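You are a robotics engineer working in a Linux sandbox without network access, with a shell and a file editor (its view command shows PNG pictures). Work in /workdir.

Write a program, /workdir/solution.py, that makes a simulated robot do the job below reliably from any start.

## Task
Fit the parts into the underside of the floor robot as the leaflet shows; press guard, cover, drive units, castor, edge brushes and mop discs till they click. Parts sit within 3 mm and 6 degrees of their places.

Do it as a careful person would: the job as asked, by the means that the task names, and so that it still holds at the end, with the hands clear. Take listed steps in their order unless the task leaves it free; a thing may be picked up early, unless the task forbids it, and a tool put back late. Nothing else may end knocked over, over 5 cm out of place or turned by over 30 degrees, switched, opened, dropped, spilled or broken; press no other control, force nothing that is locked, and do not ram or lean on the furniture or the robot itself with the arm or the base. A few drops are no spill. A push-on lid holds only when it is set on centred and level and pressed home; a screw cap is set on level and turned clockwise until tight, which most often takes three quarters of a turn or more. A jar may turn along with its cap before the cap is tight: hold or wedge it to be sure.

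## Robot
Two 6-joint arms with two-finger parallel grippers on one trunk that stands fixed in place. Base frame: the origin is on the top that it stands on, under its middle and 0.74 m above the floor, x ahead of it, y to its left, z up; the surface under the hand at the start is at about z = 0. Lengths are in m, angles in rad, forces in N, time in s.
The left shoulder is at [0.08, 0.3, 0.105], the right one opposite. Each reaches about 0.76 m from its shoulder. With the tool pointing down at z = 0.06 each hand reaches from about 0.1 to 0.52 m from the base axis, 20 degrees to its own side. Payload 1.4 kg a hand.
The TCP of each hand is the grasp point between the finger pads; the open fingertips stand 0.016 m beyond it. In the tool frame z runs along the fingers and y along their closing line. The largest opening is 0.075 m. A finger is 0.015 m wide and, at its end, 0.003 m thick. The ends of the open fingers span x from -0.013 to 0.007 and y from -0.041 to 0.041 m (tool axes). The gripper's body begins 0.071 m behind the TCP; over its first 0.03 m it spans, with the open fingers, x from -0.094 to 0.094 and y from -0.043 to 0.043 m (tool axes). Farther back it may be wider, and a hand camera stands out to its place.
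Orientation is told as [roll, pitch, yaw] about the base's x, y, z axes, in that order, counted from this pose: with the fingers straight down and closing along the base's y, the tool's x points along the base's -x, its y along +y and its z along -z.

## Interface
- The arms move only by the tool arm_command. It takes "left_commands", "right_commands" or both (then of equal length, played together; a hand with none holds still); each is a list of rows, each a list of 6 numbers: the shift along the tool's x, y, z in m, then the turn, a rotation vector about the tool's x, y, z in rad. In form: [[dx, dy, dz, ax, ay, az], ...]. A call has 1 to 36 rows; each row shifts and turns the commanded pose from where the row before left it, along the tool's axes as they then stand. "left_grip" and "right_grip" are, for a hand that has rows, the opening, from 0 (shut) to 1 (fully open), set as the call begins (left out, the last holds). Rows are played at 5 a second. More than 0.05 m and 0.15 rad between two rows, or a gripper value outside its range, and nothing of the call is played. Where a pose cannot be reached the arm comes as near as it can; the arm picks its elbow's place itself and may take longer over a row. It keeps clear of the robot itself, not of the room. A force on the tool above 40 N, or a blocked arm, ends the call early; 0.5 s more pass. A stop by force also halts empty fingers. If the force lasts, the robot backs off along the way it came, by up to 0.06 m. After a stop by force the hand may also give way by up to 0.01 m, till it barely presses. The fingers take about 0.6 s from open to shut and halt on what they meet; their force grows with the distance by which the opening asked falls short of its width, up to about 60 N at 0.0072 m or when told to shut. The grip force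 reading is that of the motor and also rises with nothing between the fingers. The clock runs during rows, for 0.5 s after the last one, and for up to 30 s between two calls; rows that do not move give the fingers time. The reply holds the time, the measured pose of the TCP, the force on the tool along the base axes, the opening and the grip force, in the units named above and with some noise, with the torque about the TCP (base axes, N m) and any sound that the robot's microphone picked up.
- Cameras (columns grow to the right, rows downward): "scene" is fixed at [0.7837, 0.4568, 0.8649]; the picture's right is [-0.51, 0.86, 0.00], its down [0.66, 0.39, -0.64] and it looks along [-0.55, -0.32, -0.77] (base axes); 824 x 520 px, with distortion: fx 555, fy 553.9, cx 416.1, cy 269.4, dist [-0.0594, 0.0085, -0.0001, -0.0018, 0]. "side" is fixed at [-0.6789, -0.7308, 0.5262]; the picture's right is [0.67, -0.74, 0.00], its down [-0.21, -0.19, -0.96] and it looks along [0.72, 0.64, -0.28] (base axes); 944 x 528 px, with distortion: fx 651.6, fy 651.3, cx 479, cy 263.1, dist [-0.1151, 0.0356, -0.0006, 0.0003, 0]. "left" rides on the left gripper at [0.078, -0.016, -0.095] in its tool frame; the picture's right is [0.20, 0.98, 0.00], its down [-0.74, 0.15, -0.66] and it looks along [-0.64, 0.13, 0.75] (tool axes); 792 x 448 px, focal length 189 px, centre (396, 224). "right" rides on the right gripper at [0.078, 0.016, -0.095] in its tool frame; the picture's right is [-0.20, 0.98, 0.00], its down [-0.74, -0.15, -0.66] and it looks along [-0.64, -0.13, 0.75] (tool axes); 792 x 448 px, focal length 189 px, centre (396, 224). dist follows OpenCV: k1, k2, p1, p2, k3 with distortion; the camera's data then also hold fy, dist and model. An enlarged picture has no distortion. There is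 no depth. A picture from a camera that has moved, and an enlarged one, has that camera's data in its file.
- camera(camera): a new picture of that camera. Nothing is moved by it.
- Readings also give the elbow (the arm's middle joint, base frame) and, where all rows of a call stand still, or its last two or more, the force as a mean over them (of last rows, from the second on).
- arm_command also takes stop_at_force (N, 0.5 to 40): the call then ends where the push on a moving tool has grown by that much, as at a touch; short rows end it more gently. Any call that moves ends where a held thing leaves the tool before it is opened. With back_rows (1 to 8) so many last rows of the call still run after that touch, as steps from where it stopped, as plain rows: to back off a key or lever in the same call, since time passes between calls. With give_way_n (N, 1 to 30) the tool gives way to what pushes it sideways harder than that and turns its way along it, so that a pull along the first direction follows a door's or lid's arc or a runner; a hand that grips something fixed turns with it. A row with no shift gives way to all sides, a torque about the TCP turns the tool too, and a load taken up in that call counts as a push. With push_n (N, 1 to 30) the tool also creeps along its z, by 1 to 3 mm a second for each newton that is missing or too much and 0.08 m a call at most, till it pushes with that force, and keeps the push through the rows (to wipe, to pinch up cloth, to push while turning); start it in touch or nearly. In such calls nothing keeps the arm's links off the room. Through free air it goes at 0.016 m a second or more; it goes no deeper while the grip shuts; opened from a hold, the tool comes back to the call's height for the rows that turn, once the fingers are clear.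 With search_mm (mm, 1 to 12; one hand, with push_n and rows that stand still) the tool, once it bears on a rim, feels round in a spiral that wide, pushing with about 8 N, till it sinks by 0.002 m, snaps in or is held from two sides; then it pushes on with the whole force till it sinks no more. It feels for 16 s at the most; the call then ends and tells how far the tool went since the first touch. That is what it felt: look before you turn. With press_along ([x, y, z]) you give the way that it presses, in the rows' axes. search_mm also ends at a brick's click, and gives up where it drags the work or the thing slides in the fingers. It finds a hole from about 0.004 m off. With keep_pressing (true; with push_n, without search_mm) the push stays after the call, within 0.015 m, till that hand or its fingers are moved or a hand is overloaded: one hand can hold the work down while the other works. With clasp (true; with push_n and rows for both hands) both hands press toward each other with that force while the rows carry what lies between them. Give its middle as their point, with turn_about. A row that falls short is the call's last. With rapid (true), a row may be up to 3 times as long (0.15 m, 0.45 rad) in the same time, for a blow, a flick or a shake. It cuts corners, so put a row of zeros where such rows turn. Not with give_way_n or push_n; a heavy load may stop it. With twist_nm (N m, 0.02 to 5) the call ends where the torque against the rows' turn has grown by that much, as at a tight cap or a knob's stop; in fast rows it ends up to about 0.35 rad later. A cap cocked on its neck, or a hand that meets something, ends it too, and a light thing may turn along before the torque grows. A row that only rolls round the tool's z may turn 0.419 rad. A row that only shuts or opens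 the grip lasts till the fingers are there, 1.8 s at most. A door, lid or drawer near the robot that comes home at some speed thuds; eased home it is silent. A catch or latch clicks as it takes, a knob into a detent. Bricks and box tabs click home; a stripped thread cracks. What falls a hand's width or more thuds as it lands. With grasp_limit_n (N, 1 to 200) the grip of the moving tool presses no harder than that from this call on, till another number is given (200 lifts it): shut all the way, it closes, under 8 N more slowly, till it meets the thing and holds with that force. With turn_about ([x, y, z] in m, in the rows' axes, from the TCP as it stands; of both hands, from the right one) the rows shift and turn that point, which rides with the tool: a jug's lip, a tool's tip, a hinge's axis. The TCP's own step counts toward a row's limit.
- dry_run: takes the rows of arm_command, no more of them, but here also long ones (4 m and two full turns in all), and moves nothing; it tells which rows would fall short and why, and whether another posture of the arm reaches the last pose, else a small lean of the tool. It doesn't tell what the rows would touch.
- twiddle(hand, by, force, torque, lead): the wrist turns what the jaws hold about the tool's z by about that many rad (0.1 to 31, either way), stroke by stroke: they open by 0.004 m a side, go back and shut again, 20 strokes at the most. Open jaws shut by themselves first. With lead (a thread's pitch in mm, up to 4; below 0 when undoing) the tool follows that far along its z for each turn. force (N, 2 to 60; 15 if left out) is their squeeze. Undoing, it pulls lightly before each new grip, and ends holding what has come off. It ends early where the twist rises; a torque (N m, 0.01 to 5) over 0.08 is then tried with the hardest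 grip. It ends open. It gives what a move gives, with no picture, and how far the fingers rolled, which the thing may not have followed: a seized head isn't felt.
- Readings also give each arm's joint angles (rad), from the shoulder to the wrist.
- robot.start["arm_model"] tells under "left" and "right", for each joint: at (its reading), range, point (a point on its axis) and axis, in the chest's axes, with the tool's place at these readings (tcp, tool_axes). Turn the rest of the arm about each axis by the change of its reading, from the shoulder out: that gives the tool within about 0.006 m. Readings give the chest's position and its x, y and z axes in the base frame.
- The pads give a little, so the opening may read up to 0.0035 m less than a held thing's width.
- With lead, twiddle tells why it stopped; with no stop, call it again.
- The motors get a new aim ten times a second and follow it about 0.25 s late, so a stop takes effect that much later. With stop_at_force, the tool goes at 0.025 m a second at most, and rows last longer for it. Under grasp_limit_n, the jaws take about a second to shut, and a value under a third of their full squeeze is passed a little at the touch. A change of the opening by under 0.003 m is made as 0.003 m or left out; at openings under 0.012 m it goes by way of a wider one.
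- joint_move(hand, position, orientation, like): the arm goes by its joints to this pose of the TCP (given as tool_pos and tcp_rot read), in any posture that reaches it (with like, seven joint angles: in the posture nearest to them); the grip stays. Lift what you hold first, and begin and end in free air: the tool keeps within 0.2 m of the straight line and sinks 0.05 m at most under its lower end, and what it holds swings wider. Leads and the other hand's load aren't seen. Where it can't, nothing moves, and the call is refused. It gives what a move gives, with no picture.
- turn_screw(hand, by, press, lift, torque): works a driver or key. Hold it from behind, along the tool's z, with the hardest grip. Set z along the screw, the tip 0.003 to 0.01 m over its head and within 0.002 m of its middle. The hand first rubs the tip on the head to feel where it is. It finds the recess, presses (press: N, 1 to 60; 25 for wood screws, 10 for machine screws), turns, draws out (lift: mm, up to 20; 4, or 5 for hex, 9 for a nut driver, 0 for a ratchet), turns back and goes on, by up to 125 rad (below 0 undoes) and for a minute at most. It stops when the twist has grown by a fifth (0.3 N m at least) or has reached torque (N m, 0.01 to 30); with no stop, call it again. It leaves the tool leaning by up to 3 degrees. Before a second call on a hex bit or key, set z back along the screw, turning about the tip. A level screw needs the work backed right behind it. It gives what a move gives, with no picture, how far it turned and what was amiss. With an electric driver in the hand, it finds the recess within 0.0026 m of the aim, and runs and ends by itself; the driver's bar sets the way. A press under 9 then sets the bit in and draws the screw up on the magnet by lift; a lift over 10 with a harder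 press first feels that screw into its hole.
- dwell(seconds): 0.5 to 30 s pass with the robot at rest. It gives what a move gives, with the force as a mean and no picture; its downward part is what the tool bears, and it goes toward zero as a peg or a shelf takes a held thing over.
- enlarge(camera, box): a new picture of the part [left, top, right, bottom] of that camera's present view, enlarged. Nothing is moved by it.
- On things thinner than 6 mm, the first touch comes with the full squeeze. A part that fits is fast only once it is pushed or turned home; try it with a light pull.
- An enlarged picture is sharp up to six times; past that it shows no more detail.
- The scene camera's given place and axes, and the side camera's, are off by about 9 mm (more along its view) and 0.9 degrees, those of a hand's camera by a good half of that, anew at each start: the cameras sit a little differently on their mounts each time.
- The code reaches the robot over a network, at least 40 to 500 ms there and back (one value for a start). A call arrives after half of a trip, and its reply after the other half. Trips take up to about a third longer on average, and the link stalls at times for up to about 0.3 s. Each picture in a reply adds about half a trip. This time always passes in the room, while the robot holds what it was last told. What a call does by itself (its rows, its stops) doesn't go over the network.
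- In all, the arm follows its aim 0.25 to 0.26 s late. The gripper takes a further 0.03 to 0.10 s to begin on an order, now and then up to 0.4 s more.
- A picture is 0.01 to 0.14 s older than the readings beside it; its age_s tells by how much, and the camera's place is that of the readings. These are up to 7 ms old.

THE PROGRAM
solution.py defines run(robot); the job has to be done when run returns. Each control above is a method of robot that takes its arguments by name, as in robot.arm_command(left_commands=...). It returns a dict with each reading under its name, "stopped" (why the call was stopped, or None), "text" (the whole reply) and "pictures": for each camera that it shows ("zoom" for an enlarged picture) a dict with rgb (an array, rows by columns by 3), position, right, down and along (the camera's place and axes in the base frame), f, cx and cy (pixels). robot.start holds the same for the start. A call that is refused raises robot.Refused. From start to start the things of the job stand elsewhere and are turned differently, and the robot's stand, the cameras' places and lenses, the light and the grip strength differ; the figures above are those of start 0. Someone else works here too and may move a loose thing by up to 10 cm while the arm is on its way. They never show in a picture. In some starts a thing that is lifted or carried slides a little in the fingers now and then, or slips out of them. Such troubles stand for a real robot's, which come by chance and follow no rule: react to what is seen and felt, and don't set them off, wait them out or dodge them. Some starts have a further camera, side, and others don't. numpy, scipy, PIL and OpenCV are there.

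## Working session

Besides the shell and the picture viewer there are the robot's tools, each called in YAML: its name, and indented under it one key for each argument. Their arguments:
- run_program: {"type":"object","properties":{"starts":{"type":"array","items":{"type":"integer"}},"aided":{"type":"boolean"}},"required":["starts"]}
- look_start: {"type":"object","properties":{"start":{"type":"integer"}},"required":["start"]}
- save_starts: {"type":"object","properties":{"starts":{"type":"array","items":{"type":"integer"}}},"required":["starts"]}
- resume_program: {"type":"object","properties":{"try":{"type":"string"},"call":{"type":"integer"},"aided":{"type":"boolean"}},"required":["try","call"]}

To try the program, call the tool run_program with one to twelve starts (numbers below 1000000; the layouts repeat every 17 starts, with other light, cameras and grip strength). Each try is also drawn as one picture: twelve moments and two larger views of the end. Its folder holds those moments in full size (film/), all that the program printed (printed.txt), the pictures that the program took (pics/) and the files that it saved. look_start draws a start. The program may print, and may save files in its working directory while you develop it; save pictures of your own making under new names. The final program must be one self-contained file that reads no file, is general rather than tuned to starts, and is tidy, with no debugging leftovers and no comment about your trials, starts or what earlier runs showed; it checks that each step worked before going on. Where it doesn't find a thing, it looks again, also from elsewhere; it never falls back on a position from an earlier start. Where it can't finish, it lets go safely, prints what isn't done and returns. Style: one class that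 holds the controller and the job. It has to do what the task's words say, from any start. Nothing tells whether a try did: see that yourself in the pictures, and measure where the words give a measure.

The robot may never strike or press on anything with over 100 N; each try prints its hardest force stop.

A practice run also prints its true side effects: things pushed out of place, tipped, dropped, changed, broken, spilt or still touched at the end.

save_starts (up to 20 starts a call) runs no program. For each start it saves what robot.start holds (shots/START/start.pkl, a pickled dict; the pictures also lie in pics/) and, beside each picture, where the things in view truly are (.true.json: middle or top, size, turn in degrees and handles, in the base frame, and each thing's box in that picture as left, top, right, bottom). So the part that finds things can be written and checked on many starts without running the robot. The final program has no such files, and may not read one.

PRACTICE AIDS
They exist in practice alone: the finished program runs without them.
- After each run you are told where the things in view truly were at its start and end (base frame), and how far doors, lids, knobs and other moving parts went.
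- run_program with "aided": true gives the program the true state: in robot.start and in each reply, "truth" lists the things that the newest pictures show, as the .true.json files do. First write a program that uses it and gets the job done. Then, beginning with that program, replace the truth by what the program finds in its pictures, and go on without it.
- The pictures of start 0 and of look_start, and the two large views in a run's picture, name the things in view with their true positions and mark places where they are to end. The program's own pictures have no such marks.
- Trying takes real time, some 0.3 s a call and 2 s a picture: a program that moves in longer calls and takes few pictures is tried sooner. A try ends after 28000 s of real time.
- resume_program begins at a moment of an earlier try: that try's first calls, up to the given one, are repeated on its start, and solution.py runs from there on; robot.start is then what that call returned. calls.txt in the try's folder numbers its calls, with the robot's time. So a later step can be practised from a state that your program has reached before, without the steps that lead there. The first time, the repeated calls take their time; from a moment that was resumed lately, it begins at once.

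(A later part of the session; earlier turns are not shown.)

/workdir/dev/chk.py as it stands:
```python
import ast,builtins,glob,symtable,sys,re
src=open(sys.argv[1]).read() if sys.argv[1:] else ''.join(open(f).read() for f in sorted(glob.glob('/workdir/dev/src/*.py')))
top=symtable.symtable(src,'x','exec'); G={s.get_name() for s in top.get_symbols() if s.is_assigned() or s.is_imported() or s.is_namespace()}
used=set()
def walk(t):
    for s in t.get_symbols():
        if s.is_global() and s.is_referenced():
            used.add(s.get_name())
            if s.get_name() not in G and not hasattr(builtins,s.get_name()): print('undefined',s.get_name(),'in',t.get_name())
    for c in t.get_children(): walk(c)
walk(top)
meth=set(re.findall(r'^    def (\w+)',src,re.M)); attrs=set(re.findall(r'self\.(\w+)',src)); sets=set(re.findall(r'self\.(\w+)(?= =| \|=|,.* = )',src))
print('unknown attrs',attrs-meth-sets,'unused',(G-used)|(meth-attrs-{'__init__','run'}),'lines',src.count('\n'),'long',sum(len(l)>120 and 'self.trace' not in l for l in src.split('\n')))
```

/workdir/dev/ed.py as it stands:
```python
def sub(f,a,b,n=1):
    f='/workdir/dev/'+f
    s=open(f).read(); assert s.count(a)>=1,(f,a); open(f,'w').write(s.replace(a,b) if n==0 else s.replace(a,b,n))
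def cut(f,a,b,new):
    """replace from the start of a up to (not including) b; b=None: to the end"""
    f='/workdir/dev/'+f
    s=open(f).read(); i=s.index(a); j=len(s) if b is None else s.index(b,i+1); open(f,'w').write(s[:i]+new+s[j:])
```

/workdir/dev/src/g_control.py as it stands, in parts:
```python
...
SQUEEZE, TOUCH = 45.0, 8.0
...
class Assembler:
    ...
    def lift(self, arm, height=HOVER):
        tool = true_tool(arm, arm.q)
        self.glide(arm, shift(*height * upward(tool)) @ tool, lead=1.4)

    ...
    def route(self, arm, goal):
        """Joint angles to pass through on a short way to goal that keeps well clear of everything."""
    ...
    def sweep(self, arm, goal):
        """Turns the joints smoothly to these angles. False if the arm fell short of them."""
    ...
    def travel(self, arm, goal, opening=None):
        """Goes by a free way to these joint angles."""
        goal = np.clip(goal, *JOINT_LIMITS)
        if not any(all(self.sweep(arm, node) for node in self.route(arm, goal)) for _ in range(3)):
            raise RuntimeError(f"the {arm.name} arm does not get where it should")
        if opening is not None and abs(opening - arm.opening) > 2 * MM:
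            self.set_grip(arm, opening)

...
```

```bash
cd /workdir; cat dev/src/i_search.py dev/src/h_look.py
```

```text
    # -------------------------------------------------------- searching

    def ground(self, spots):
        """The height of the table, the board or the floor robot under each spot."""
        on_board = (np.abs(carry(inverse(self.board), spots)[:, :2]) < BOARD_HALF).all(1)
        on_deck = norm((spots - self.deck[:3, 3])[:, :2]) < 0.137
        return np.where(on_deck, DECK_HEIGHT, on_board * BOARD_HEIGHT)

    def uneven(self, kind, place):
        """Whether a part that lies there may well lie tilted."""
        middle = kind.model.centre
        levels = self.ground(carry(place, middle + 1.2 * (kind.corners - middle)))
        perched = carry(place, kind.model.corners)[:, 2].min() > levels[0] + 7 * MM
        return np.ptp(levels) > 0 or levels[0] == DECK_HEIGHT or perched or tilt_of(place) > 2

    def patch_spots(self, middle, fallen):
        """The spots of a square patch where a missing part may lie; one that has fallen may lie on other things."""
        spots = middle + np.mgrid[-15:16, -15:16, 0:1].reshape(3, -1).T * 8 * MM
        spots[:, 2] = self.ground(spots)
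        for _ in range(9 * fallen):
            spots[clearances(spots + [0, 0, 5 * MM], 0.0, self.obstacles()) < MM, 2] += 4 * MM
        free = clearances(spots + [0, 0, 11 * MM], 0.0, self.obstacles()) > 3 * MM
        return spots[free & (fallen | (spots[:, 2] < DECK_HEIGHT))]

    def patch_views(self, spots, tried):
        """Two views of the spots, if possible by the hand on their side."""
        views = []
        for arm in self.arms[::1 if spots[:, 1].mean() > 0 else -1]:
            for _ in range(2 - len(views)):
                with suppress(RuntimeError):
                    view = self.view_from_elsewhere(arm, spots[::len(spots) // 40 + 1] + [0, 0, 0.02], 0.27, tried)
                    views.append(self.covered(view))
                    views[-1].blockers.append((self.deck_model.hulls, self.deck))
        return views

    def examine(self, start, views):
        """The fit of a kind of part to the views, near a pose at which it may lie."""
        kind = start.kind
        tilt, height = (0.16, 6 * MM) if self.uneven(kind, start.pose) else (0.03, 2 * MM)
        covariance = np.diag([5 * MM, 5 * MM, height, tilt, tilt, 0.12]) ** 2
        guess = anneal(kind.sketch, start.pose, covariance, views)
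        if guess.score < 0.4:
            return Record(kind=kind, pose=guess.pose, quality=0.0)
        place = refine(kind.model, guess.pose, views, np.linalg.inv(covariance), (6, 4, 3), start.pose).pose
        places = look_alikes(kind, place)
        fits = [[verify(kind.model, each, view) for view in views] for each in places]
        best = np.argmax([sum(found.merit for found in each) for each in fits])
        return Record(kind=kind, pose=places[best], quality=np.mean([found.quality for found in fits[best]]))

    def recognise(self, spots, views, missing, finds):
        """Adds to finds the fits of the missing parts to the likeliest places among the spots."""
        def sure():
            return [find for _, find in self.allot(missing, finds) if find.quality > SURE]

        def wanted(kind):
            return sum(part.kind is kind for part in missing) > sum(find.kind is kind for find in sure())

        def barring(kind):
            return [find for find in sure() if find.kind is kind or find.quality > TRUSTED]

        def sides(kind):
            return kind.sides + kind.falls * any(part.kind is kind and part.last is not None for part in missing)

        tried, known = [], None
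        while known != len(sure()):
            known, starts = len(sure()), []
            for kind, side in [(kind, side) for kind in filter(wanted, self.kinds) for side in sides(kind)]:
                taken = [body for find in barring(kind) for body in placed(find.kind.bulks, find.pose)]
                free = spots[clearances(spots + [0, 0, 11 * MM], 0.0, taken) > 6 * MM]
                count = 36 if abs(side[2, 2]) < 0.9 else 1 if kind.round else 18
                stances = resting(kind, side, np.arange(count) * np.pi / 18)
                starts += [Record(kind=kind, pose=start, score=score) for start, score in
                           prospects(kind.sketch, stances, free, views, 4 * MM, 2 + len(kind.seats)) if score > 0.08]
            for start in sorted(starts, key=lambda start: -start.score):
                new = not any(other.kind is start.kind and np.allclose(other.pose, start.pose) for other in tried)
                if new and wanted(start.kind) and not any(overlap(start, find) for find in barring(start.kind)):
                    tried.append(start)
                    finds.append(self.examine(start, views))

    def allot(self, missing, finds):
        """Pairs of a missing part and the best find of its kind that nothing else lies on."""
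        pairs, known = [], [part for part in self.parts if part.pose is not None]
        for find in sorted(finds, key=lambda find: -find.quality):
            vacant = [part for part in missing if part.kind is find.kind and all(part is not p for p, _ in pairs)]
            if not vacant or find.quality <= SEEN:
                continue
            taken = [other for _, other in pairs] + [part for part in known if part.kind is find.kind]
            clashes = [overlap(find, other) for other in taken]
            if not any(clashes + [overlap(find, part, 0.25) for part in known if part.seat is None]):
                pairs.append((vacant[0], find))
        return pairs

    def confirm(self, find, finds, tried):
        """Settles a doubtful find by a closer look, against the other fits of its kind at that place."""
        rivals = [other.pose for other in finds if other.kind is find.kind and other.quality and overlap(other, find)]
        find.quality, doubt = 0.0, np.diag([3 * MM] * 3 + [0.05] * 3) ** 2
        for arm in self.arms[::1 if find.pose[1, 3] > 0 else -1]:
            with suppress(RuntimeError):
                view = self.covered(self.view_from_elsewhere(arm, carry(find.pose, find.kind.corners), 0.2, tried))
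                view.blockers.append((self.deck_model.hulls, self.deck))
                found = max((locate(find.kind.model, place, doubt, [view]) for place in rivals), key=lambda f: f.merit)
                self.trace("confirm", view, find.kind.model, found, find.pose)
                if found.quality > 0.44 and found.edge > (0.78 if find.kind.sketch is find.kind.model else 0.65):
                    find.pose, find.quality = found.pose, max(found.quality, SURE + 0.01)
                return

    def survey(self, missing, finds, tried):
        """Looks over the table, patch by patch and twice if need be, until there is a sure find for each part."""
        lasts = [part.last[:3, 3] * [1, 1, 0] for part in missing if part.last is not None]
        middles = sorted(lasts + self.patches(), key=lambda at: min([norm(at - last) for last in lasts], default=0))
        for number, middle in enumerate(lasts + 2 * middles):
            spots = self.patch_spots(middle, bool(lasts))
            views = self.patch_views(spots, tried) if len(spots) > 30 else []
            if views:
                self.recognise(spots, views, missing, finds)
            self.trace("patch", number, middle.round(2), len(views), [(f.kind.name[:9], round(float(f.quality), 2)) for _, f in self.allot(missing, finds)])
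            while True:
                pairs = self.allot(missing, finds)
                doubtful = [find for _, find in pairs if find.quality <= SURE]
                if not doubtful or (len(pairs) < len(missing) and number < len(middles)):
                    break
                self.confirm(doubtful[-1], finds, tried)
            if len(pairs) == len(missing):
                break
        return pairs

    def search(self):
        """Finds the parts whose places are not known. Raises LookupError if one is nowhere to be seen."""
        missing, tried = [part for part in self.parts if part.pose is None], []
        pairs = self.survey(missing, [], tried)
        if len(pairs) < len(missing):
            pairs = self.survey(missing, [find for _, find in pairs if find.quality > TRUSTED], tried)
        for part, find in pairs:
            part.pose, part.last = find.pose, None
            self.trace("found", part.kind.name, (part.pose[:3, 3] * 1e3).round(), round(np.degrees(tilt_of(part.pose))), round(find.quality, 2))
        for part in missing:
            if part.pose is None:
                raise LookupError(f"a {part.kind.name} was not found")

    def patches(self):
        """The middles of the patches around the board, the likeliest first."""
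        middles = np.array(list(product(np.arange(-0.6, 0.61, 0.24), np.arange(-0.44, 0.45, 0.22), [0])))
        middles = middles[np.argsort(norm((np.abs(middles) - [0.28, 0, 0]) * [1, 0.9, 1]) + 0.1 * middles[:, 1])]
        middles = carry(self.board, middles)
        return [m for m in middles if min(norm(m[:2] - [0.06, y]) for y in (0.3, -0.3)) < 0.66 and m[0] > -0.15]

    # -------------------------------------------------------- looking

    def look(self, arm, points):
        """The hand camera's enlarged view of the points."""
        given, place = self.robot.start["pictures"][arm.name], true_camera(arm, arm.q)
        local = carry(inverse(place), points)
        spots = local[:, :2] / np.maximum(local[:, 2:], 0.02) * given["f"] + [given["cx"], given["cy"]]
        size = np.array(given["rgb"].shape[1::-1], float)
        low, high = np.clip(spots.min(0), 0, size), np.clip(spots.max(0), 0, size)
        extent = size * np.clip(((high - low) / size).max(), 0.18, 1.0)
        corner = np.clip((low + high - extent) / 2, 0, size - extent)
        reply = self.robot.enlarge(camera=arm.name, box=np.r_[corner, corner + extent].round().astype(int).tolist())
        self.listen(reply)
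        picture = reply["pictures"]["zoom"]
        if arm.balance is None:
            arm.balance = board_tint([picture, given])
        if arm.balance is None:
            raise RuntimeError(f"the {arm.name} camera does not show the board")
        return make_view(picture, place, [(hand_shape(arm.opening).hulls, true_tool(arm, arm.q))], arm.balance)

    def covered(self, view, without=None):
        """The same view with the known parts, but for one, as things that block the sight."""
        parts = [(p.kind.model.hulls, p.pose) for p in self.parts if p is not without and p.pose is not None]
        return altered(view, blockers=view.blockers + parts)

    def viewpoints(self, arm, points, best_distance, unlike):
        """The best free posture, if any, unlike those given, from which the camera sees the points."""
        q = arm.postures
        tools = true_tool(arm, q)
        cameras = tools @ mount(arm)
        local = carry(inverse(cameras), points)
        slopes = local[..., :2] / np.maximum(local[..., 2:], 0.01)
        seen = (np.abs(slopes[..., 0]) < 1.5) & (np.abs(slopes[..., 1]) < 1.1)
        in_tool = carry(inverse(tools), points)
        seen &= ~hidden(in_tool.reshape(-1, 3), mount(arm)[:3, 3], hand_shape(arm.opening).hulls).reshape(seen.shape)
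        sight = cameras[:, :3, 3] - points.mean(0)
        cost = (4 * (1 - seen.mean(1)) + 2 * np.abs(np.log(norm(sight) / best_distance))
                + 2.5 * (1 - unit(sight)[:, 2]) + 0.3 * norm(slopes.mean(1)))
        cost += 2 * sum(np.exp(-(norm((q - other) * [2, 2, 2, 1.5, 1.5, 0.7]) / 1.2) ** 2) for other in unlike)
        order = np.argsort(cost)[:400]
        order = order[seen[order].mean(1) >= 0.6]
        return q[order[self.room(arm, q[order], self.obstacles(arm)) > 28 * MM][:1]] if len(order) else []

    # -------------------------------------------------------- the floor robot and the arms' errors

    def view_from_elsewhere(self, arm, points, distance, unlike):
        """A view of the points from a posture unlike those given, to which it is added."""
        self.take_over(arm)
        for q in self.viewpoints(arm, points, distance, unlike):
            unlike.append(q)
            self.travel(arm, q, FULL_OPENING)
            return self.look(arm, (points[:, None] + circle(0.045, sides=8)).reshape(-1, 3))
        raise RuntimeError(f"the {arm.name} camera cannot get a view there")

    def search_deck(self, arm, view, spots):
        """The best fit of the floor robot to a view: first of its round outline, then at every yaw."""
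        disc, fits, grid = disc_shape(), [Record(quality=0.0)], np.diag([5 * MM] * 2 + [0] * 4) ** 2
        discs = [anneal(disc, start, self.deck_doubt(arm, start[:3, 3]) + grid, [view], 5)
                 for start, _ in prospects(disc, np.eye(4)[None], spots, [view], 10 * MM, 6)]
        for best in sorted(discs, key=lambda found: -found.score)[:2]:
            turned = best.pose @ spin(np.radians(np.arange(0, 360, 4)))
            scores = rate_edges(self.deck_model, best.pose, turned, [view], 3 * MM)
            peaks = np.flatnonzero((scores >= np.roll(scores, 1)) & (scores >= np.roll(scores, -1)))
            fits += [locate(self.deck_model, turned[k], np.diag([8 * MM] * 3 + [0.03, 0.03, 0.05]) ** 2, [view])
                     for k in peaks[np.argsort(-scores[peaks])[:3]]]
        return max(fits, key=lambda found: found.quality)

    def deck_doubt(self, arm, middle):
        """The covariance of where the floor robot seems to be, for what is unknown of the arm's errors."""
        jacobian = camera_jacobian(arm, arm.q, middle)
        return 2 * jacobian @ arm.covariance @ jacobian.T + np.diag([1.5 * MM] * 3 + [0.006] * 3) ** 2

    def find_floor_robot(self):
        area = np.array(list(product(np.arange(0.15, 0.56, 0.01), np.arange(-0.42, 0.43, 0.01), [DECK_HEIGHT])))
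        tried = {arm.name: [] for arm in self.arms}
        for arm in 4 * self.arms[::1 if self.deck is None or self.deck[1, 3] > 0 else -1]:
            spots = area[area[:, 1] * arm.side > -0.1]
            with suppress(RuntimeError):
                view = self.view_from_elsewhere(arm, spots[::47], 0.35, tried[arm.name])
                found = self.search_deck(arm, view, spots)
                self.trace("robot", view, self.deck_model, found, getattr(found, "pose", None))
                if found.quality > 0.45 and found.count > 120:
                    return self.move_deck(found.pose)
        raise RuntimeError("the floor robot was not found")

    def move_deck(self, place):
        """Takes note of where the floor robot is, with all that lies in it."""
        place = level(place, DECK_HEIGHT)
        for part in self.parts:
            if part.pose is not None and norm(part.pose[:2, 3] - self.deck[:2, 3]) < 0.135 and part.pose[2, 3] > 0.04:
                part.pose = place @ inverse(self.deck) @ part.pose
        self.deck = place

    def find_board(self):
        """Finds the board under the floor robot and the leaflet behind it."""
        model, tried, views = board_shape(), [], []
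        half = np.array(list(product((-0.16, 0, 0.18), (0.1, 0.25, 0.4), [-0.06])))
        for _ in range(3):
            for arm in self.arms[::-1]:
                points = self.deck[:3, 3] + half * [1, arm.side, 1]
                with suppress(RuntimeError):
                    views.append(self.view_from_elsewhere(arm, points, 0.38, tried))
                    views[-1].blockers.append((self.deck_model.hulls, self.deck))
            turned = shift(*self.deck[:2, 3]) @ spin(np.radians(np.arange(-180, 0, 3)))
            start = turned[np.argmax([rate_colours(model, place, place[None], views) for place in turned])]
            board = locate(model, start, np.diag([0.03, 0.03, 0.001, 0.003, 0.003, 0.05]) ** 2, views)
            behind = level(board.pose, 0) @ shift(y=0.174)
            doubt = np.linalg.inv(framed(behind[:3, :3], [0.02, 0.008, 0.002, 0.01, 0.005, 0.025]))
            leaflet = locate(leaflet_shape(), behind, doubt, views)
            for view in views: self.trace("board", view, model, board, start); self.trace("leaflet", view, leaflet_shape(), leaflet, behind)
            if board.support > 0.3 and leaflet.support > 0.25:
                break
        self.board, self.leaflet = level(board.pose, 0), level(leaflet.pose, 0)

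    def sight_deck(self, arm):
        """Looks at the floor robot and, if it is made out, learns the arm's errors from that."""
        covariance = self.deck_doubt(arm, carry(self.deck, self.deck_model.centre))
        margin = 2 * np.sqrt(np.trace(covariance[:3, :3]))
        view = self.look(arm, carry(self.deck, circle(0.145 + margin)))
        found = locate(self.deck_model, self.deck, covariance, [view])
        if found.quality < 0.5 and margin > 0.02:
            found = self.search_deck(arm, view, self.deck[:3, 3] + np.mgrid[-8:9, -8:9, 0:1].reshape(3, -1).T * 0.01)
        if found.quality < 0.45 or found.count < 120:
            return False
        camera = self.deck @ inverse(found.pose) @ view.pose
        lever = np.eye(6)
        lever[:3, 3:] = cross(camera[:3, 3] - carry(self.deck, self.deck_model.centre), np.eye(3))
        lever[:3, 3:] = -lever[:3, 3:].T
        scatter = lever @ np.linalg.inv(found.information) @ lever.T * 4 + np.diag([0.6 * MM] * 3 + [0.0025] * 3) ** 2
        arm.sightings.append(Record(q=arm.q, camera=camera, weight=np.linalg.cholesky(np.linalg.inv(scatter)).T))
        calibrate(arm)
        return True

    def learn_arm(self, arm, wanted=9):
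        self.take_over(arm)
        points = carry(self.deck, np.vstack([circle(0.12, sides=12), circle(0.06, sides=6)]))
        tried = []
        while len(arm.sightings) < wanted and len(tried) < 2 * wanted:
            for q in self.viewpoints(arm, points, 0.25, tried):
                self.travel(arm, q, FULL_OPENING)
                self.sight_deck(arm)
            tried.append(arm.q)
        if len(arm.sightings) < 4:
            raise RuntimeError(f"the {arm.name} camera does not make out the floor robot")

    def prepare(self):
        for arm in self.arms:
            self.anchor(arm)
            self.play(arm, arm.q + np.outer(np.linspace(0.25, 1, 4), [0, -0.25, 0.1, -0.1, 0, 0]))
            self.travel(arm, arm.rest)
        self.find_floor_robot()
        for arm in sorted(self.arms, key=lambda arm: -norm(arm.q - arm.rest)):
            self.learn_arm(arm)
        left, right = (arm.errors[6:8] for arm in self.arms)
        self.stand = shift(0.06) @ shift(*(left + right) / 2) @ spin((right[0] - left[0]) / 0.6) @ shift(-0.06)
        self.find_board()
```

```bash
cd /workdir/dev; cat > e.py <<'E'
from ed import *
sub('src/g_control.py','''        if not any(all(self.sweep(arm, node) for node in self.route(arm, goal)) for _ in range(3)):
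            raise RuntimeError(f"the {arm.name} arm does not get where it should")
''','''        for _ in range(3):
            if all(self.sweep(arm, node) for node in self.route(arm, goal)):
                break
            if arm.push > TOUCH:
                self.lift(arm, 30 * MM)
        else:
            raise RuntimeError(f"the {arm.name} arm does not get where it should")
''')
E
python e.py; cd ..; python dev/chk.py; cp dev/stub_full.py solution.py; cat dev/stub_full.py; cp -r dev/src tmp/src_043
```

```text
unknown attrs set() unused {'Assembler', 'section', 'misfit'} lines 2055 long 0
import sys; sys.path.insert(0,'/workdir/dev')
from aid import *
def run(robot):
    t0=time.time(); J=Assembler(Tap(robot)); J.run(); print('real',round(time.time()-t0))
```

run_program:
  starts: [320,321,322,323,324,325,326,327,328,329,330,331]

```text
start 320: the program ran to its end; ended at 1553 s after 760 calls; force stops 0; side effects: none; picture: runs/043_start320/film.png
truly, at the start (base frame, m): floor robot middle [0.343, 0.17, 0.049], turned -90.0 degrees; brush roller middle [0.45, 0.44, 0.028], turned -90.0 degrees; battery pack middle [0.296, 0.362, 0.028], turned -70.0 degrees; dust box middle [0.33, -0.04, 0.029], turned -90.0 degrees; filter cassette middle [0.43, -0.102, 0.022], turned -156.0 degrees; roller guard middle [0.379, 0.478, 0.019], turned -96.0 degrees; battery cover middle [0.183, 0.363, 0.018], turned -92.0 degrees; drive unit middle [0.435, -0.02, 0.039], turned -90.0 degrees; edge brush middle [0.285, 0.487, 0.023], turned -102.0 degrees; mop disc middle [0.132, -0.025, 0.011], turned 175.0 degrees; drive unit middle [0.337, -0.231, 0.024], turned -90.0 degrees; edge brush middle [0.184, 0.485, 0.023], turned -146.0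 degrees; mop disc middle [0.238, -0.1, 0.023], turned -11.0 degrees; ball castor middle [0.393, -0.188, 0.026], turned -110.0 degrees; floor robot board middle [0.335, 0.17, 0.006], turned -90.0 degrees; floor robot leaflet middle [0.605, 0.17, 0.133], turned -90.0 degrees
truly, at the end (base frame, m): floor robot middle [0.343, 0.17, 0.049], turned -90.0 degrees; brush roller middle [0.34, 0.17, 0.076], turned -90.0 degrees; battery pack middle [0.41, 0.17, 0.066], turned -90.0 degrees; dust box middle [0.262, 0.171, 0.067], turned -90.0 degrees; filter cassette middle [0.262, 0.171, 0.084], turned -90.0 degrees; roller guard middle [0.341, 0.17, 0.081], turned 90.0 degrees; battery cover middle [0.411, 0.17, 0.08], turned 90.0 degrees; drive unit middle [0.339, 0.278, 0.077], turned -90.0 degrees; edge brush middle [0.425, 0.094, 0.085], turned -177.0 degrees; mop disc middle [0.261, 0.101, 0.085], turned -134.0 degrees; drive unit middle [0.339, 0.062, 0.077], turned -90.0 degrees; edge brush middle [0.433, 0.251, 0.085], turned 68.0 degrees; mop disc middle [0.261, 0.239, 0.085], turned 112.0 degrees; ball castor middle [0.459, 0.17, 0.073], turned -164.0 degrees; floor robot board middle [0.335, 0.17, 0.006], turned -90.0 degrees
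Trying again: the edge brush is not where it was.
All parts are fitted.
real 1649

start 321: the program ran to its end; ended at 1602 s after 781 calls; force stops 0; side effects: none; picture: runs/043_start321/film.png
truly, at the start (base frame, m): floor robot middle [0.338, 0.171, 0.049], turned -91.0 degrees; brush roller middle [0.447, 0.44, 0.028], turned -91.0 degrees; battery pack middle [0.297, 0.387, 0.028], turned -91.0 degrees; dust box middle [0.312, -0.04, 0.029], turned -100.0 degrees; filter cassette middle [0.392, -0.099, 0.022], turned -174.0 degrees; roller guard middle [0.372, 0.441, 0.019], turned -91.0 degrees; battery cover middle [0.152, 0.463, 0.014], turned -122.0 degrees; drive unit middle [0.458, -0.021, 0.026], turned 165.0 degrees; edge brush middle [0.284, 0.531, 0.023], turned -121.0 degrees; mop disc middle [0.152, -0.018, 0.018], turned -73.0 degrees; drive unit middle [0.333, -0.24, 0.018], turned -91.0 degrees; edge brush middle [0.141, 0.565, 0.013], turned -147.0 degrees; mop disc middle [0.152, -0.148, 0.018], turned 144.0 degrees; ball castor middle [0.474, -0.131, 0.026], turned -150.0 degrees; floor robot board middle [0.33, 0.171, 0.006], turned -91.0 degrees; floor robot leaflet middle [0.605, 0.17, 0.133], turned -90.0 degrees
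truly, at the end (base frame, m): floor robot middle [0.338, 0.171, 0.049], turned -91.0 degrees; brush roller middle [0.336, 0.171, 0.076], turned -91.0 degrees; battery pack middle [0.405, 0.171, 0.066], turned -91.0 degrees; dust box middle [0.258, 0.172, 0.067], turned -90.0 degrees; filter cassette middle [0.257, 0.172, 0.084], turned 90.0 degrees; roller guard middle [0.336, 0.171, 0.081], turned -90.0 degrees; battery cover middle [0.406, 0.171, 0.08], turned -91.0 degrees; drive unit middle [0.333, 0.063, 0.077], turned 89.0 degrees; edge brush middle [0.418, 0.079, 0.085], turned -14.0 degrees; mop disc middle [0.255, 0.103, 0.085], turned -26.0 degrees; drive unit middle [0.335, 0.279, 0.077], turned -90.0 degrees; edge brush middle [0.427, 0.249, 0.085], turned 48.0 degrees; mop disc middle [0.256, 0.241, 0.085], turned -136.0 degrees; ball castor middle [0.454, 0.17, 0.073], turned -63.0 degrees; floor robot board middle [0.33, 0.171, 0.006], turned -91.0 degrees
All parts are fitted.
real 1847

start 322: the program ran to its end; ended at 1791 s after 849 calls; force stops 0; side effects: none; picture: runs/043_start322/film.png
truly, at the start (base frame, m): floor robot middle [0.343, -0.23, 0.049], turned -90.0 degrees; brush roller middle [0.5, 0.107, 0.026], turned 132.0 degrees; battery pack middle [0.303, 0.046, 0.028], turned -67.0 degrees; dust box middle [0.33, -0.44, 0.029], turned -90.0 degrees; filter cassette middle [0.351, -0.617, 0.022], turned 42.0 degrees; roller guard middle [0.375, 0.04, 0.019], turned -90.0 degrees; battery cover middle [0.143, -0.034, 0.013], turned 154.0 degrees; drive unit middle [0.456, -0.418, 0.026], turned 35.0 degrees; edge brush middle [0.292, 0.138, 0.023], turned -82.0 degrees; mop disc middle [0.139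, -0.523, 0.011], turned -41.0 degrees; drive unit middle [0.444, -0.635, 0.023], turned -90.0 degrees; edge brush middle [0.205, 0.112, 0.023], turned 54.0 degrees; mop disc middle [0.253, -0.564, 0.023], turned 140.0 degrees; ball castor middle [0.385, -0.517, 0.026], turned 114.0 degrees; scrubbing disc middle [-0.013, -0.54, -0.212], turned -90.0 degrees; scrubbing disc middle [-0.013, -0.45, -0.212], turned -90.0 degrees
truly, at the end (base frame, m): floor robot middle [0.343, -0.23, 0.049], turned -90.0 degrees; brush roller middle [0.341, -0.23, 0.076], turned -90.0 degrees; battery pack middle [0.411, -0.23, 0.066], turned -90.0 degrees; dust box middle [0.262, -0.23, 0.067], turned 90.0 degrees; filter cassette middle [0.263, -0.231, 0.084], turned 90.0 degrees; roller guard middle [0.341, -0.23, 0.081], turned -90.0 degrees; battery cover middle [0.411, -0.23, 0.08], turned 90.0 degrees; drive unit middle [0.339, -0.338, 0.077], turned 91.0 degrees; edge brush middle [0.427, -0.154, 0.085], turned 10.0 degrees; mop disc middle [0.261, -0.161, 0.085], turned 33.0 degrees; drive unit middle [0.339, -0.122, 0.077], turned 90.0 degrees; edge brush middle [0.423, -0.321, 0.085], turned -21.0 degrees; mop disc middle [0.261, -0.299, 0.085], turned -129.0 degrees; ball castor middle [0.459, -0.23, 0.073], turned 140.0 degrees; floor robot board middle [0.335, -0.23, 0.006], turned -90.0 degrees
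truly, parts that move: teal card box right side turns from 90 (shut) to 0 (open) degrees: 0 at the start, 0 to 0 on the way, 0 at the end; teal card box right front ear turns from 90 (shut) to 0 (open) degrees: -0 at the start, -0 to -0 on the way, -0 at the end
All parts are fitted.
real 1762

start 323: the program ran to its end; ended at 1542 s after 704 calls; force stops 0; side effects: none; picture: runs/043_start323/film.png
truly, at the start (base frame, m): floor robot middle [0.343, 0.17, 0.049], turned -90.0 degrees; brush roller middle [0.455, 0.416, 0.028], turned 101.0 degrees; battery pack middle [0.292, 0.421, 0.028], turned 178.0 degrees; dust box middle [0.33, -0.04, 0.029], turned -90.0 degrees; filter cassette middle [0.485, -0.18, 0.022], turned -17.0 degrees; roller guard middle [0.375, 0.44, 0.019], turned -90.0 degrees; battery cover middle [0.195, 0.39, 0.018], turned 149.0 degrees; drive unit middle [0.435, -0.02, 0.039], turned -90.0 degrees; edge brush middle [0.287, 0.5, 0.023], turned -90.0 degrees; mop disc middle [0.144, -0.072, 0.011], turned -118.0 degrees; drive unit middle [0.427, -0.09, 0.026], turned 44.0 degrees; edge brush middle [0.207, 0.534, 0.023], turned -81.0 degrees; mop disc middle [0.256, -0.038, 0.023], turned -6.0 degrees; ball castor middle [0.382, -0.191, 0.026], turned -141.0 degrees; floor robot board middle [0.335, 0.17, 0.006], turned -90.0 degrees; floor robot leaflet middle [0.612, 0.173, 0.133], turned -91.0 degrees
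truly, at the end (base frame, m): floor robot middle [0.343, 0.17, 0.049], turned -90.0 degrees; brush roller middle [0.34, 0.171, 0.076], turned -90.0 degrees; battery pack middle [0.41, 0.171, 0.066], turned -90.0 degrees; dust box middle [0.263, 0.17, 0.067], turned -90.0 degrees; filter cassette middle [0.263, 0.17, 0.084], turned 90.0 degrees; roller guard middle [0.341, 0.17, 0.081], turned 90.0 degrees; battery cover middle [0.411, 0.17, 0.08], turned 90.0 degrees; drive unit middle [0.339, 0.278, 0.077], turned -90.0 degrees; edge brush middle [0.424, 0.094, 0.085], turned -165.0 degrees; mop disc middle [0.261, 0.239, 0.085], turned -164.0 degrees; drive unit middle [0.339, 0.062, 0.077], turned 90.0 degrees; edge brush middle [0.419, 0.257, 0.085], turned -115.0 degrees; mop disc middle [0.261, 0.101, 0.085], turned 8.0 degrees; ball castor middle [0.459, 0.17, 0.073], turned -168.0 degrees; floor robot board middle [0.335, 0.17, 0.006], turned -90.0 degrees
truly, parts that move: teal card box right lid wing turns from 90 (shut) to 0 (open) degrees: 0 at the start, 0 to 0 on the way, 0 at the end; teal card box right front ear turns from 90 (shut) to 0 (open) degrees: -0 at the start, -0 to -0 on the way, -0 at the end; teal card box right side turns from 90 (shut) to 0 (open) degrees: 0 at the start, 0 to 0 on the way, 0 at the end
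All parts are fitted.
real 1461

start 324: the program ran to its end; ended at 1954 s after 845 calls; force stops 0; side effects: none; picture: runs/043_start324/film.png
truly, at the start (base frame, m): floor robot middle [0.337, -0.132, 0.049], turned -91.0 degrees; brush roller middle [0.5, 0.19, 0.025], turned -109.0 degrees; battery pack middle [0.297, 0.083, 0.028], turned -91.0 degrees; dust box middle [0.334, -0.329, 0.029], turned -179.0 degrees; filter cassette middle [0.454, -0.394, 0.022], turned -27.0 degrees; roller guard middle [0.373, 0.137, 0.019], turned -91.0 degrees; battery cover middle [0.167, 0.085, 0.017], turned 18.0 degrees; drive unit middle [0.426, -0.324, 0.039], turned -91.0 degrees; edge brush middle [0.293, 0.221, 0.023], turned -118.0 degrees; mop disc middle [0.223, -0.467, 0.023], turned -178.0 degrees; drive unit middle [0.495, -0.511, 0.024], turned -9.0 degrees; edge brush middle [0.186, 0.249, 0.023], turned 122.0 degrees; mop disc middle [0.137, -0.443, 0.011], turned 72.0 degrees; ball castor middle [0.309, -0.425, 0.026], turned 59.0 degrees; scrubbing disc middle [-0.013, -0.44, -0.212], turned -90.0 degrees; scrubbing disc middle [-0.013, -0.35, -0.212], turned -90.0 degrees
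truly, at the end (base frame, m): floor robot middle [0.337, -0.132, 0.049], turned -91.0 degrees; brush roller middle [0.335, -0.132, 0.076], turned -91.0 degrees; battery pack middle [0.405, -0.133, 0.066], turned -91.0 degrees; dust box middle [0.257, -0.131, 0.067], turned -91.0 degrees; filter cassette middle [0.257, -0.131, 0.084], turned 89.0 degrees; roller guard middle [0.335, -0.132, 0.081], turned -91.0 degrees; battery cover middle [0.405, -0.133, 0.08], turned -91.0 degrees; drive unit middle [0.332, -0.24, 0.077], turned -91.0 degrees; edge brush middle [0.419, -0.057, 0.085], turned -18.0 degrees; mop disc middle [0.254, -0.2, 0.085], turned -107.0 degrees; drive unit middle [0.334, -0.024, 0.077], turned 89.0 degrees; edge brush middle [0.425, -0.221, 0.085], turned 59.0 degrees; mop disc middle [0.256, -0.062, 0.085], turned 112.0 degrees; ball castor middle [0.453, -0.134, 0.073], turned 138.0 degrees
truly, parts that move: teal card box right lid wing turns from 90 (shut) to 0 (open) degrees: 0 at the start, 0 to 0 on the way, 0 at the end; teal card box right back ear turns from 90 (shut) to 0 (open) degrees: 0 at the start, 0 to 0 on the way, 0 at the end; teal card box right front ear turns from 90 (shut) to 0 (open) degrees: -0 at the start, -0 to -0 on the way, -0 at the end; teal card box right side turns from 90 (shut) to 0 (open) degrees: 0 at the start, 0 to 0 on the way, 0 at the end
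Trying again: the drive unit is not held as it should be.
All parts are fitted.
real 1819

start 325: the program ran to its end; ended at 1703 s after 738 calls; force stops 0; side effects: none; picture: runs/043_start325/film.png
truly, at the start (base frame, m): floor robot middle [0.342, -0.017, 0.049], turned 95.0 degrees; brush roller middle [0.45, 0.24, 0.028], turned -90.0 degrees; battery pack middle [0.3, 0.185, 0.028], turned -90.0 degrees; dust box middle [0.33, -0.24, 0.029], turned -90.0 degrees; filter cassette middle [0.428, -0.411, 0.022], turned -55.0 degrees; roller guard middle [0.375, 0.24, 0.019], turned -90.0 degrees; battery cover middle [0.03, 0.135, 0.006], turned -140.0 degrees; drive unit middle [0.435, -0.22, 0.039], turned -90.0 degrees; edge brush middle [0.287, 0.27, 0.023], turned -4.0 degrees; mop disc middle [0.182, -0.225, 0.023], turned -99.0 degrees; drive unit middle [0.414, -0.292, 0.026], turned 30.0 degrees; edge brush middle [0.195, 0.346, 0.023], turned 104.0 degrees; mop disc middle [0.213, -0.342, 0.023], turned -123.0 degrees; ball castor middle [0.326, -0.503, 0.014], turned 74.0 degrees; floor robot board middle [0.335, -0.03, 0.006], turned -90.0 degrees; floor robot leaflet middle [0.605, -0.03, 0.133], turned -90.0 degrees
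truly, at the end (base frame, m): floor robot middle [0.342, -0.017, 0.049], turned 95.0 degrees; brush roller middle [0.344, -0.017, 0.076], turned 95.0 degrees; battery pack middle [0.274, -0.022, 0.066], turned -86.0 degrees; dust box middle [0.421, -0.011, 0.067], turned -85.0 degrees; filter cassette middle [0.421, -0.012, 0.084], turned 95.0 degrees; roller guard middle [0.344, -0.017, 0.081], turned -85.0 degrees; battery cover middle [0.274, -0.023, 0.08], turned -85.0 degrees; drive unit middle [0.355, -0.124, 0.077], turned -86.0 degrees; edge brush middle [0.246, 0.056, 0.085], turned -58.0 degrees; mop disc middle [0.429, -0.079, 0.085], turned -154.0 degrees; drive unit middle [0.337, 0.091, 0.077], turned 95.0 degrees; edge brush middle [0.265, -0.115, 0.085], turned -10.0 degrees; mop disc middle [0.418, 0.058, 0.085], turned -104.0 degrees; ball castor middle [0.226, -0.026, 0.073], turned 0.0 degrees
truly, parts that move: teal card box right front ear turns from 90 (shut) to 0 (open) degrees: -0 at the start, -0 to -0 on the way, -0 at the end; teal card box right lid wing turns from 90 (shut) to 0 (open) degrees: 0 at the start, 0 to 0 on the way, 0 at the end; teal card box right back ear turns from 90 (shut) to 0 (open) degrees: 0 at the start, 0 to 0 on the way, 0 at the end; teal card box right side turns from 90 (shut) to 0 (open) degrees: 0 at the start, 0 to 0 on the way, 0 at the end
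All parts are fitted.
real 1614

start 326: the program ran to its end; ended at 1793 s after 777 calls; force stops 0; side effects: none; picture: runs/043_start326/film.png
truly, at the start (base frame, m): floor robot middle [0.343, 0.17, 0.049], turned -90.0 degrees; brush roller middle [0.505, 0.442, 0.025], turned -155.0 degrees; battery pack middle [0.3, 0.385, 0.028], turned -90.0 degrees; dust box middle [0.33, -0.04, 0.029], turned -90.0 degrees; filter cassette middle [0.345, -0.147, 0.022], turned -157.0 degrees; roller guard middle [0.375, 0.44, 0.019], turned -90.0 degrees; battery cover middle [0.207, 0.362, 0.018], turned -163.0 degrees; drive unit middle [0.435, -0.02, 0.039], turned -90.0 degrees; edge brush middle [0.306, 0.521, 0.023], turned 83.0 degrees; mop disc middle [0.199, -0.17, 0.023], turned 79.0 degrees; drive unit middle [0.414, -0.218, 0.026], turned -94.0 degrees; edge brush middle [0.187, 0.51, 0.023], turned -169.0 degrees; mop disc middle [0.123, -0.046, 0.011], turned 61.0 degrees; ball castor middle [0.487, -0.131, 0.026], turned 67.0 degrees; floor robot board middle [0.335, 0.17, 0.006], turned -90.0 degrees; floor robot leaflet middle [0.605, 0.17, 0.133], turned -90.0 degrees
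truly, at the end (base frame, m): floor robot middle [0.343, 0.17, 0.049], turned -90.0 degrees; brush roller middle [0.341, 0.17, 0.076], turned -90.0 degrees; battery pack middle [0.41, 0.171, 0.066], turned -90.0 degrees; dust box middle [0.263, 0.17, 0.067], turned -90.0 degrees; filter cassette middle [0.264, 0.17, 0.084], turned -90.0 degrees; roller guard middle [0.341, 0.17, 0.081], turned -90.0 degrees; battery cover middle [0.411, 0.17, 0.08], turned -90.0 degrees; drive unit middle [0.339, 0.062, 0.077], turned -90.0 degrees; edge brush middle [0.434, 0.086, 0.085], turned 91.0 degrees; mop disc middle [0.261, 0.239, 0.085], turned 151.0 degrees; drive unit middle [0.339, 0.278, 0.077], turned -90.0 degrees; edge brush middle [0.431, 0.248, 0.085], turned 41.0 degrees; mop disc middle [0.261, 0.101, 0.085], turned 89.0 degrees; ball castor middle [0.459, 0.17, 0.073], turned 86.0 degrees; floor robot board middle [0.335, 0.17, 0.006], turned -90.0 degrees
truly, parts that move: teal card box right side turns from 90 (shut) to 0 (open) degrees: 0 at the start, 0 to 0 on the way, 0 at the end
Trying again: the left arm was stopped on its way.
All parts are fitted.
real 1805

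start 327: the program ran to its end; ended at 1818 s after 820 calls; force stops 0; side effects: none; picture: runs/043_start327/film.png
truly, at the start (base frame, m): floor robot middle [0.339, 0.09, 0.049], turned -90.0 degrees; brush roller middle [0.444, 0.361, 0.028], turned -90.0 degrees; battery pack middle [0.295, 0.305, 0.028], turned -90.0 degrees; dust box middle [0.327, -0.12, 0.029], turned -90.0 degrees; filter cassette middle [0.385, -0.209, 0.022], turned -96.0 degrees; roller guard middle [0.367, 0.402, 0.019], turned 86.0 degrees; battery cover middle [0.02, 0.159, 0.006], turned -113.0 degrees; drive unit middle [0.432, -0.099, 0.039], turned -90.0 degrees; edge brush middle [0.286, 0.436, 0.023], turned 77.0 degrees; mop disc middle [0.143, -0.219, 0.011], turned -110.0 degrees; drive unit middle [0.466, -0.151, 0.026], turned 74.0 degrees; edge brush middle [0.175, 0.46, 0.023], turned -58.0 degrees; mop disc middle [0.24, -0.138, 0.023], turned 76.0 degrees; ball castor middle [0.508, -0.345, 0.014], turned -71.0 degrees; floor robot board middle [0.331, 0.09, 0.006], turned -90.0 degrees; floor robot leaflet middle [0.605, 0.07, 0.133], turned -90.0 degrees
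truly, at the end (base frame, m): floor robot middle [0.339, 0.091, 0.049], turned -90.0 degrees; brush roller middle [0.337, 0.09, 0.076], turned -90.0 degrees; battery pack middle [0.407, 0.092, 0.066], turned -90.0 degrees; dust box middle [0.259, 0.089, 0.067], turned -89.0 degrees; filter cassette middle [0.258, 0.089, 0.084], turned -89.0 degrees; roller guard middle [0.337, 0.091, 0.081], turned 90.0 degrees; battery cover middle [0.407, 0.091, 0.08], turned -90.0 degrees; drive unit middle [0.336, -0.017, 0.077], turned -90.0 degrees; edge brush middle [0.423, -0.001, 0.085], turned 2.0 degrees; mop disc middle [0.257, 0.159, 0.085], turned 39.0 degrees; drive unit middle [0.334, 0.199, 0.077], turned 90.0 degrees; edge brush middle [0.418, 0.168, 0.085], turned -26.0 degrees; mop disc middle [0.258, 0.021, 0.085], turned 62.0 degrees; ball castor middle [0.455, 0.091, 0.073], turned -109.0 degrees
All parts are fitted.
real 1879

start 328: the program ran to its end; ended at 1546 s after 724 calls; force stops 0; side effects: none; picture: runs/043_start328/film.png
truly, at the start (base frame, m): floor robot middle [0.343, -0.23, 0.049], turned -90.0 degrees; brush roller middle [0.45, 0.04, 0.028], turned -90.0 degrees; battery pack middle [0.29, 0.014, 0.028], turned 12.0 degrees; dust box middle [0.361, -0.416, 0.029], turned 90.0 degrees; filter cassette middle [0.376, -0.502, 0.022], turned -109.0 degrees; roller guard middle [0.374, 0.078, 0.019], turned 95.0 degrees; battery cover middle [0.165, -0.007, 0.016], turned -17.0 degrees; drive unit middle [0.435, -0.42, 0.039], turned -90.0 degrees; edge brush middle [0.287, 0.1, 0.023], turned -90.0 degrees; mop disc middle [0.128, -0.479, 0.011], turned 54.0 degrees; drive unit middle [0.322, -0.625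, 0.026], turned -87.0 degrees; edge brush middle [0.136, 0.093, 0.011], turned 149.0 degrees; mop disc middle [0.223, -0.474, 0.023], turned -40.0 degrees; ball castor middle [0.61, -0.57, 0.014], turned -3.0 degrees; floor robot board middle [0.335, -0.23, 0.006], turned -90.0 degrees; floor robot leaflet middle [0.605, -0.23, 0.133], turned -90.0 degrees
truly, at the end (base frame, m): floor robot middle [0.343, -0.23, 0.049], turned -90.0 degrees; brush roller middle [0.341, -0.23, 0.076], turned -90.0 degrees; battery pack middle [0.41, -0.231, 0.066], turned -90.0 degrees; dust box middle [0.263, -0.23, 0.067], turned -90.0 degrees; filter cassette middle [0.263, -0.231, 0.084], turned 90.0 degrees; roller guard middle [0.341, -0.23, 0.081], turned 90.0 degrees; battery cover middle [0.411, -0.23, 0.08], turned -90.0 degrees; drive unit middle [0.339, -0.338, 0.077], turned -91.0 degrees; edge brush middle [0.427, -0.154, 0.085], turned 5.0 degrees; mop disc middle [0.261, -0.161, 0.085], turned 180.0 degrees; drive unit middle [0.339, -0.122, 0.077], turned 91.0 degrees; edge brush middle [0.433, -0.318, 0.085], turned 61.0 degrees; mop disc middle [0.261, -0.299, 0.085], turned 42.0 degrees; ball castor middle [0.459, -0.23, 0.073], turned -2.0 degrees; floor robot board middle [0.335, -0.23, 0.006], turned -90.0 degrees
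All parts are fitted.
real 1720

start 329: the program ran to its end; ended at 1798 s after 877 calls; force stops 0; side effects: none; picture: runs/043_start329/film.png
truly, at the start (base frame, m): floor robot middle [0.342, 0.193, 0.049], turned -90.0 degrees; brush roller middle [0.498, 0.512, 0.026], turned -58.0 degrees; battery pack middle [0.302, 0.43, 0.028], turned 77.0 degrees; dust box middle [0.33, -0.017, 0.029], turned -90.0 degrees; filter cassette middle [0.359, -0.139, 0.022], turned 104.0 degrees; roller guard middle [0.373, 0.463, 0.019], turned -90.0 degrees; battery cover middle [0.133, 0.429, 0.012], turned -26.0 degrees; drive unit middle [0.458, 0.013, 0.026], turned 58.0 degrees; edge brush middle [0.285, 0.523, 0.023], turned -90.0 degrees; mop disc middle [0.141, -0.033, 0.011], turned 106.0 degrees; drive unit middle [0.485, -0.159, 0.026], turned -50.0 degrees; edge brush middle [0.15, 0.54, 0.013], turned 8.0 degrees; mop disc middle [0.165, -0.154, 0.019], turned -110.0 degrees; ball castor middle [0.298, -0.091, 0.026], turned 77.0 degrees
truly, at the end (base frame, m): floor robot middle [0.342, 0.193, 0.049], turned -90.0 degrees; brush roller middle [0.34, 0.193, 0.076], turned -90.0 degrees; battery pack middle [0.409, 0.193, 0.066], turned 90.0 degrees; dust box middle [0.261, 0.193, 0.067], turned -90.0 degrees; filter cassette middle [0.261, 0.193, 0.084], turned 90.0 degrees; roller guard middle [0.34, 0.193, 0.081], turned 90.0 degrees; battery cover middle [0.41, 0.193, 0.08], turned 90.0 degrees; drive unit middle [0.337, 0.301, 0.077], turned 90.0 degrees; edge brush middle [0.421, 0.116, 0.085], turned -150.0 degrees; mop disc middle [0.26, 0.124, 0.085], turned 29.0 degrees; drive unit middle [0.338, 0.085,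 0.077], turned 90.0 degrees; edge brush middle [0.423, 0.285, 0.085], turned -168.0 degrees; mop disc middle [0.259, 0.262, 0.085], turned -38.0 degrees; ball castor middle [0.458, 0.193, 0.073], turned 70.0 degrees; floor robot board middle [0.334, 0.193, 0.006], turned -90.0 degrees
Trying again: the left arm was stopped on its way.
Trying again: the left arm was stopped on its way.
All parts are fitted.
real 1891

start 330: the program ran to its end; ended at 1768 s after 806 calls; force stops 0; side effects: none; picture: runs/043_start330/film.png
truly, at the start (base frame, m): floor robot middle [0.343, -0.23, 0.049], turned -90.0 degrees; brush roller middle [0.465, 0.099, 0.028], turned -63.0 degrees; battery pack middle [0.3, -0.015, 0.028], turned -90.0 degrees; dust box middle [0.33, -0.44, 0.029], turned -90.0 degrees; filter cassette middle [0.316, -0.626, 0.02], turned 25.0 degrees; roller guard middle [0.375, 0.04, 0.019], turned -90.0 degrees; battery cover middle [0.135, -0.03, 0.012], turned 32.0 degrees; drive unit middle [0.401, -0.436, 0.026], turned -171.0 degrees; edge brush middle [0.287, 0.1, 0.023], turned -90.0 degrees; mop disc middle [0.129, -0.487, 0.011], turned 80.0 degrees; drive unit middle [0.511, -0.489, 0.022], turned 0.0 degrees; edge brush middle [0.132, 0.119, 0.011], turned -35.0 degrees; mop disc middle [0.224, -0.506, 0.023], turned -47.0 degrees; ball castor middle [0.433, -0.599, 0.026], turned -7.0 degrees; floor robot board middle [0.335, -0.23, 0.006], turned -90.0 degrees; floor robot leaflet middle [0.605, -0.23, 0.133], turned -90.0 degrees
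truly, at the end (base frame, m): floor robot middle [0.343, -0.23, 0.049], turned -90.0 degrees; brush roller middle [0.341, -0.229, 0.076], turned -90.0 degrees; dust box middle [0.264, -0.23, 0.067], turned 90.0 degrees; filter cassette middle [0.264, -0.23, 0.084], turned -90.0 degrees; roller guard middle [0.341, -0.23, 0.081], turned -90.0 degrees; battery cover middle [0.411, -0.23, 0.08], turned -90.0 degrees; drive unit middle [0.339, -0.338, 0.077], turned 90.0 degrees; edge brush middle [0.419, -0.142, 0.085], turned -121.0 degrees; mop disc middle [0.261, -0.161, 0.085], turned -176.0 degrees; drive unit middle [0.339, -0.122, 0.077], turned 90.0 degrees; edge brush middle [0.421, -0.308, 0.085], turned -140.0 degrees; mop disc middle [0.261, -0.299, 0.085], turned -33.0 degrees; ball castor middle [0.459, -0.23, 0.073], turned 145.0 degrees; floor robot board middle [0.335, -0.23, 0.006], turned -90.0 degrees; grey goods tray middle [0.082, -0.53, -0.099], turned -90.0 degrees
truly, parts that move: teal card box right side turns from 90 (shut) to 0 (open) degrees: 0 at the start, 0 to 0 on the way, 0 at the end; teal card box right back ear turns from 90 (shut) to 0 (open) degrees: 0 at the start, 0 to 0 on the way, 0 at the end; teal card box right front ear turns from 90 (shut) to 0 (open) degrees: -0 at the start, -0 to -0 on the way, -0 at the end; teal card box right lid wing turns from 90 (shut) to 0 (open) degrees: 0 at the start, 0 to 0 on the way, 0 at the end
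Trying again: the fingers do not get around the drive unit.
Trying again: the drive unit is not where it was.
All parts are fitted.
real 1797

start 331: the program ran to its end; ended at 1796 s after 891 calls; force stops 0; side effects: none; picture: runs/043_start331/film.png
truly, at the start (base frame, m): floor robot middle [0.343, -0.13, 0.049], turned -90.0 degrees; brush roller middle [0.486, 0.168, 0.027], turned 127.0 degrees; battery pack middle [0.297, 0.118, 0.028], turned -173.0 degrees; dust box middle [0.33, -0.34, 0.029], turned -90.0 degrees; filter cassette middle [0.338, -0.513, 0.022], turned -16.0 degrees; roller guard middle [0.383, 0.182, 0.019], turned 92.0 degrees; battery cover middle [0.166, 0.137, 0.016], turned 46.0 degrees; drive unit middle [0.42, -0.324, 0.026], turned -8.0 degrees; edge brush middle [0.302, 0.219, 0.023], turned 108.0 degrees; mop disc middle [0.235, -0.335, 0.023], turned -90.0 degrees; drive unit middle [0.336, -0.426, 0.026], turned -6.0 degrees; edge brush middle [0.144, -0.008, 0.013], turned -151.0 degrees; mop disc middle [0.187, -0.412, 0.023], turned 169.0 degrees; ball castor middle [0.452, -0.511, 0.026], turned 104.0 degrees; floor robot board middle [0.335, -0.13, 0.006], turned -90.0 degrees
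truly, at the end (base frame, m): floor robot middle [0.343, -0.13, 0.049], turned -90.0 degrees; brush roller middle [0.341, -0.13, 0.076], turned -90.0 degrees; battery pack middle [0.41, -0.131, 0.066], turned -90.0 degrees; dust box middle [0.262, -0.13, 0.067], turned 90.0 degrees; filter cassette middle [0.262, -0.131, 0.084], turned 90.0 degrees; roller guard middle [0.341, -0.13, 0.081], turned 90.0 degrees; battery cover middle [0.411, -0.13, 0.08], turned 90.0 degrees; drive unit middle [0.339, -0.022, 0.077], turned 90.0 degrees; edge brush middle [0.433, -0.042, 0.085], turned 119.0 degrees; mop disc middle [0.261, -0.061, 0.085], turned 0.0 degrees; drive unit middle [0.339, -0.238, 0.077], turned 90.0 degrees; edge brush middle [0.431, -0.22, 0.085], turned 41.0 degrees; mop disc middle [0.261, -0.199, 0.085], turned -27.0 degrees; ball castor middle [0.459, -0.13, 0.073], turned -92.0 degrees; floor robot board middle [0.335, -0.13, 0.006], turned -90.0 degrees
Trying again: the fingers do not get around the battery cover.
All parts are fitted.
real 1774
```

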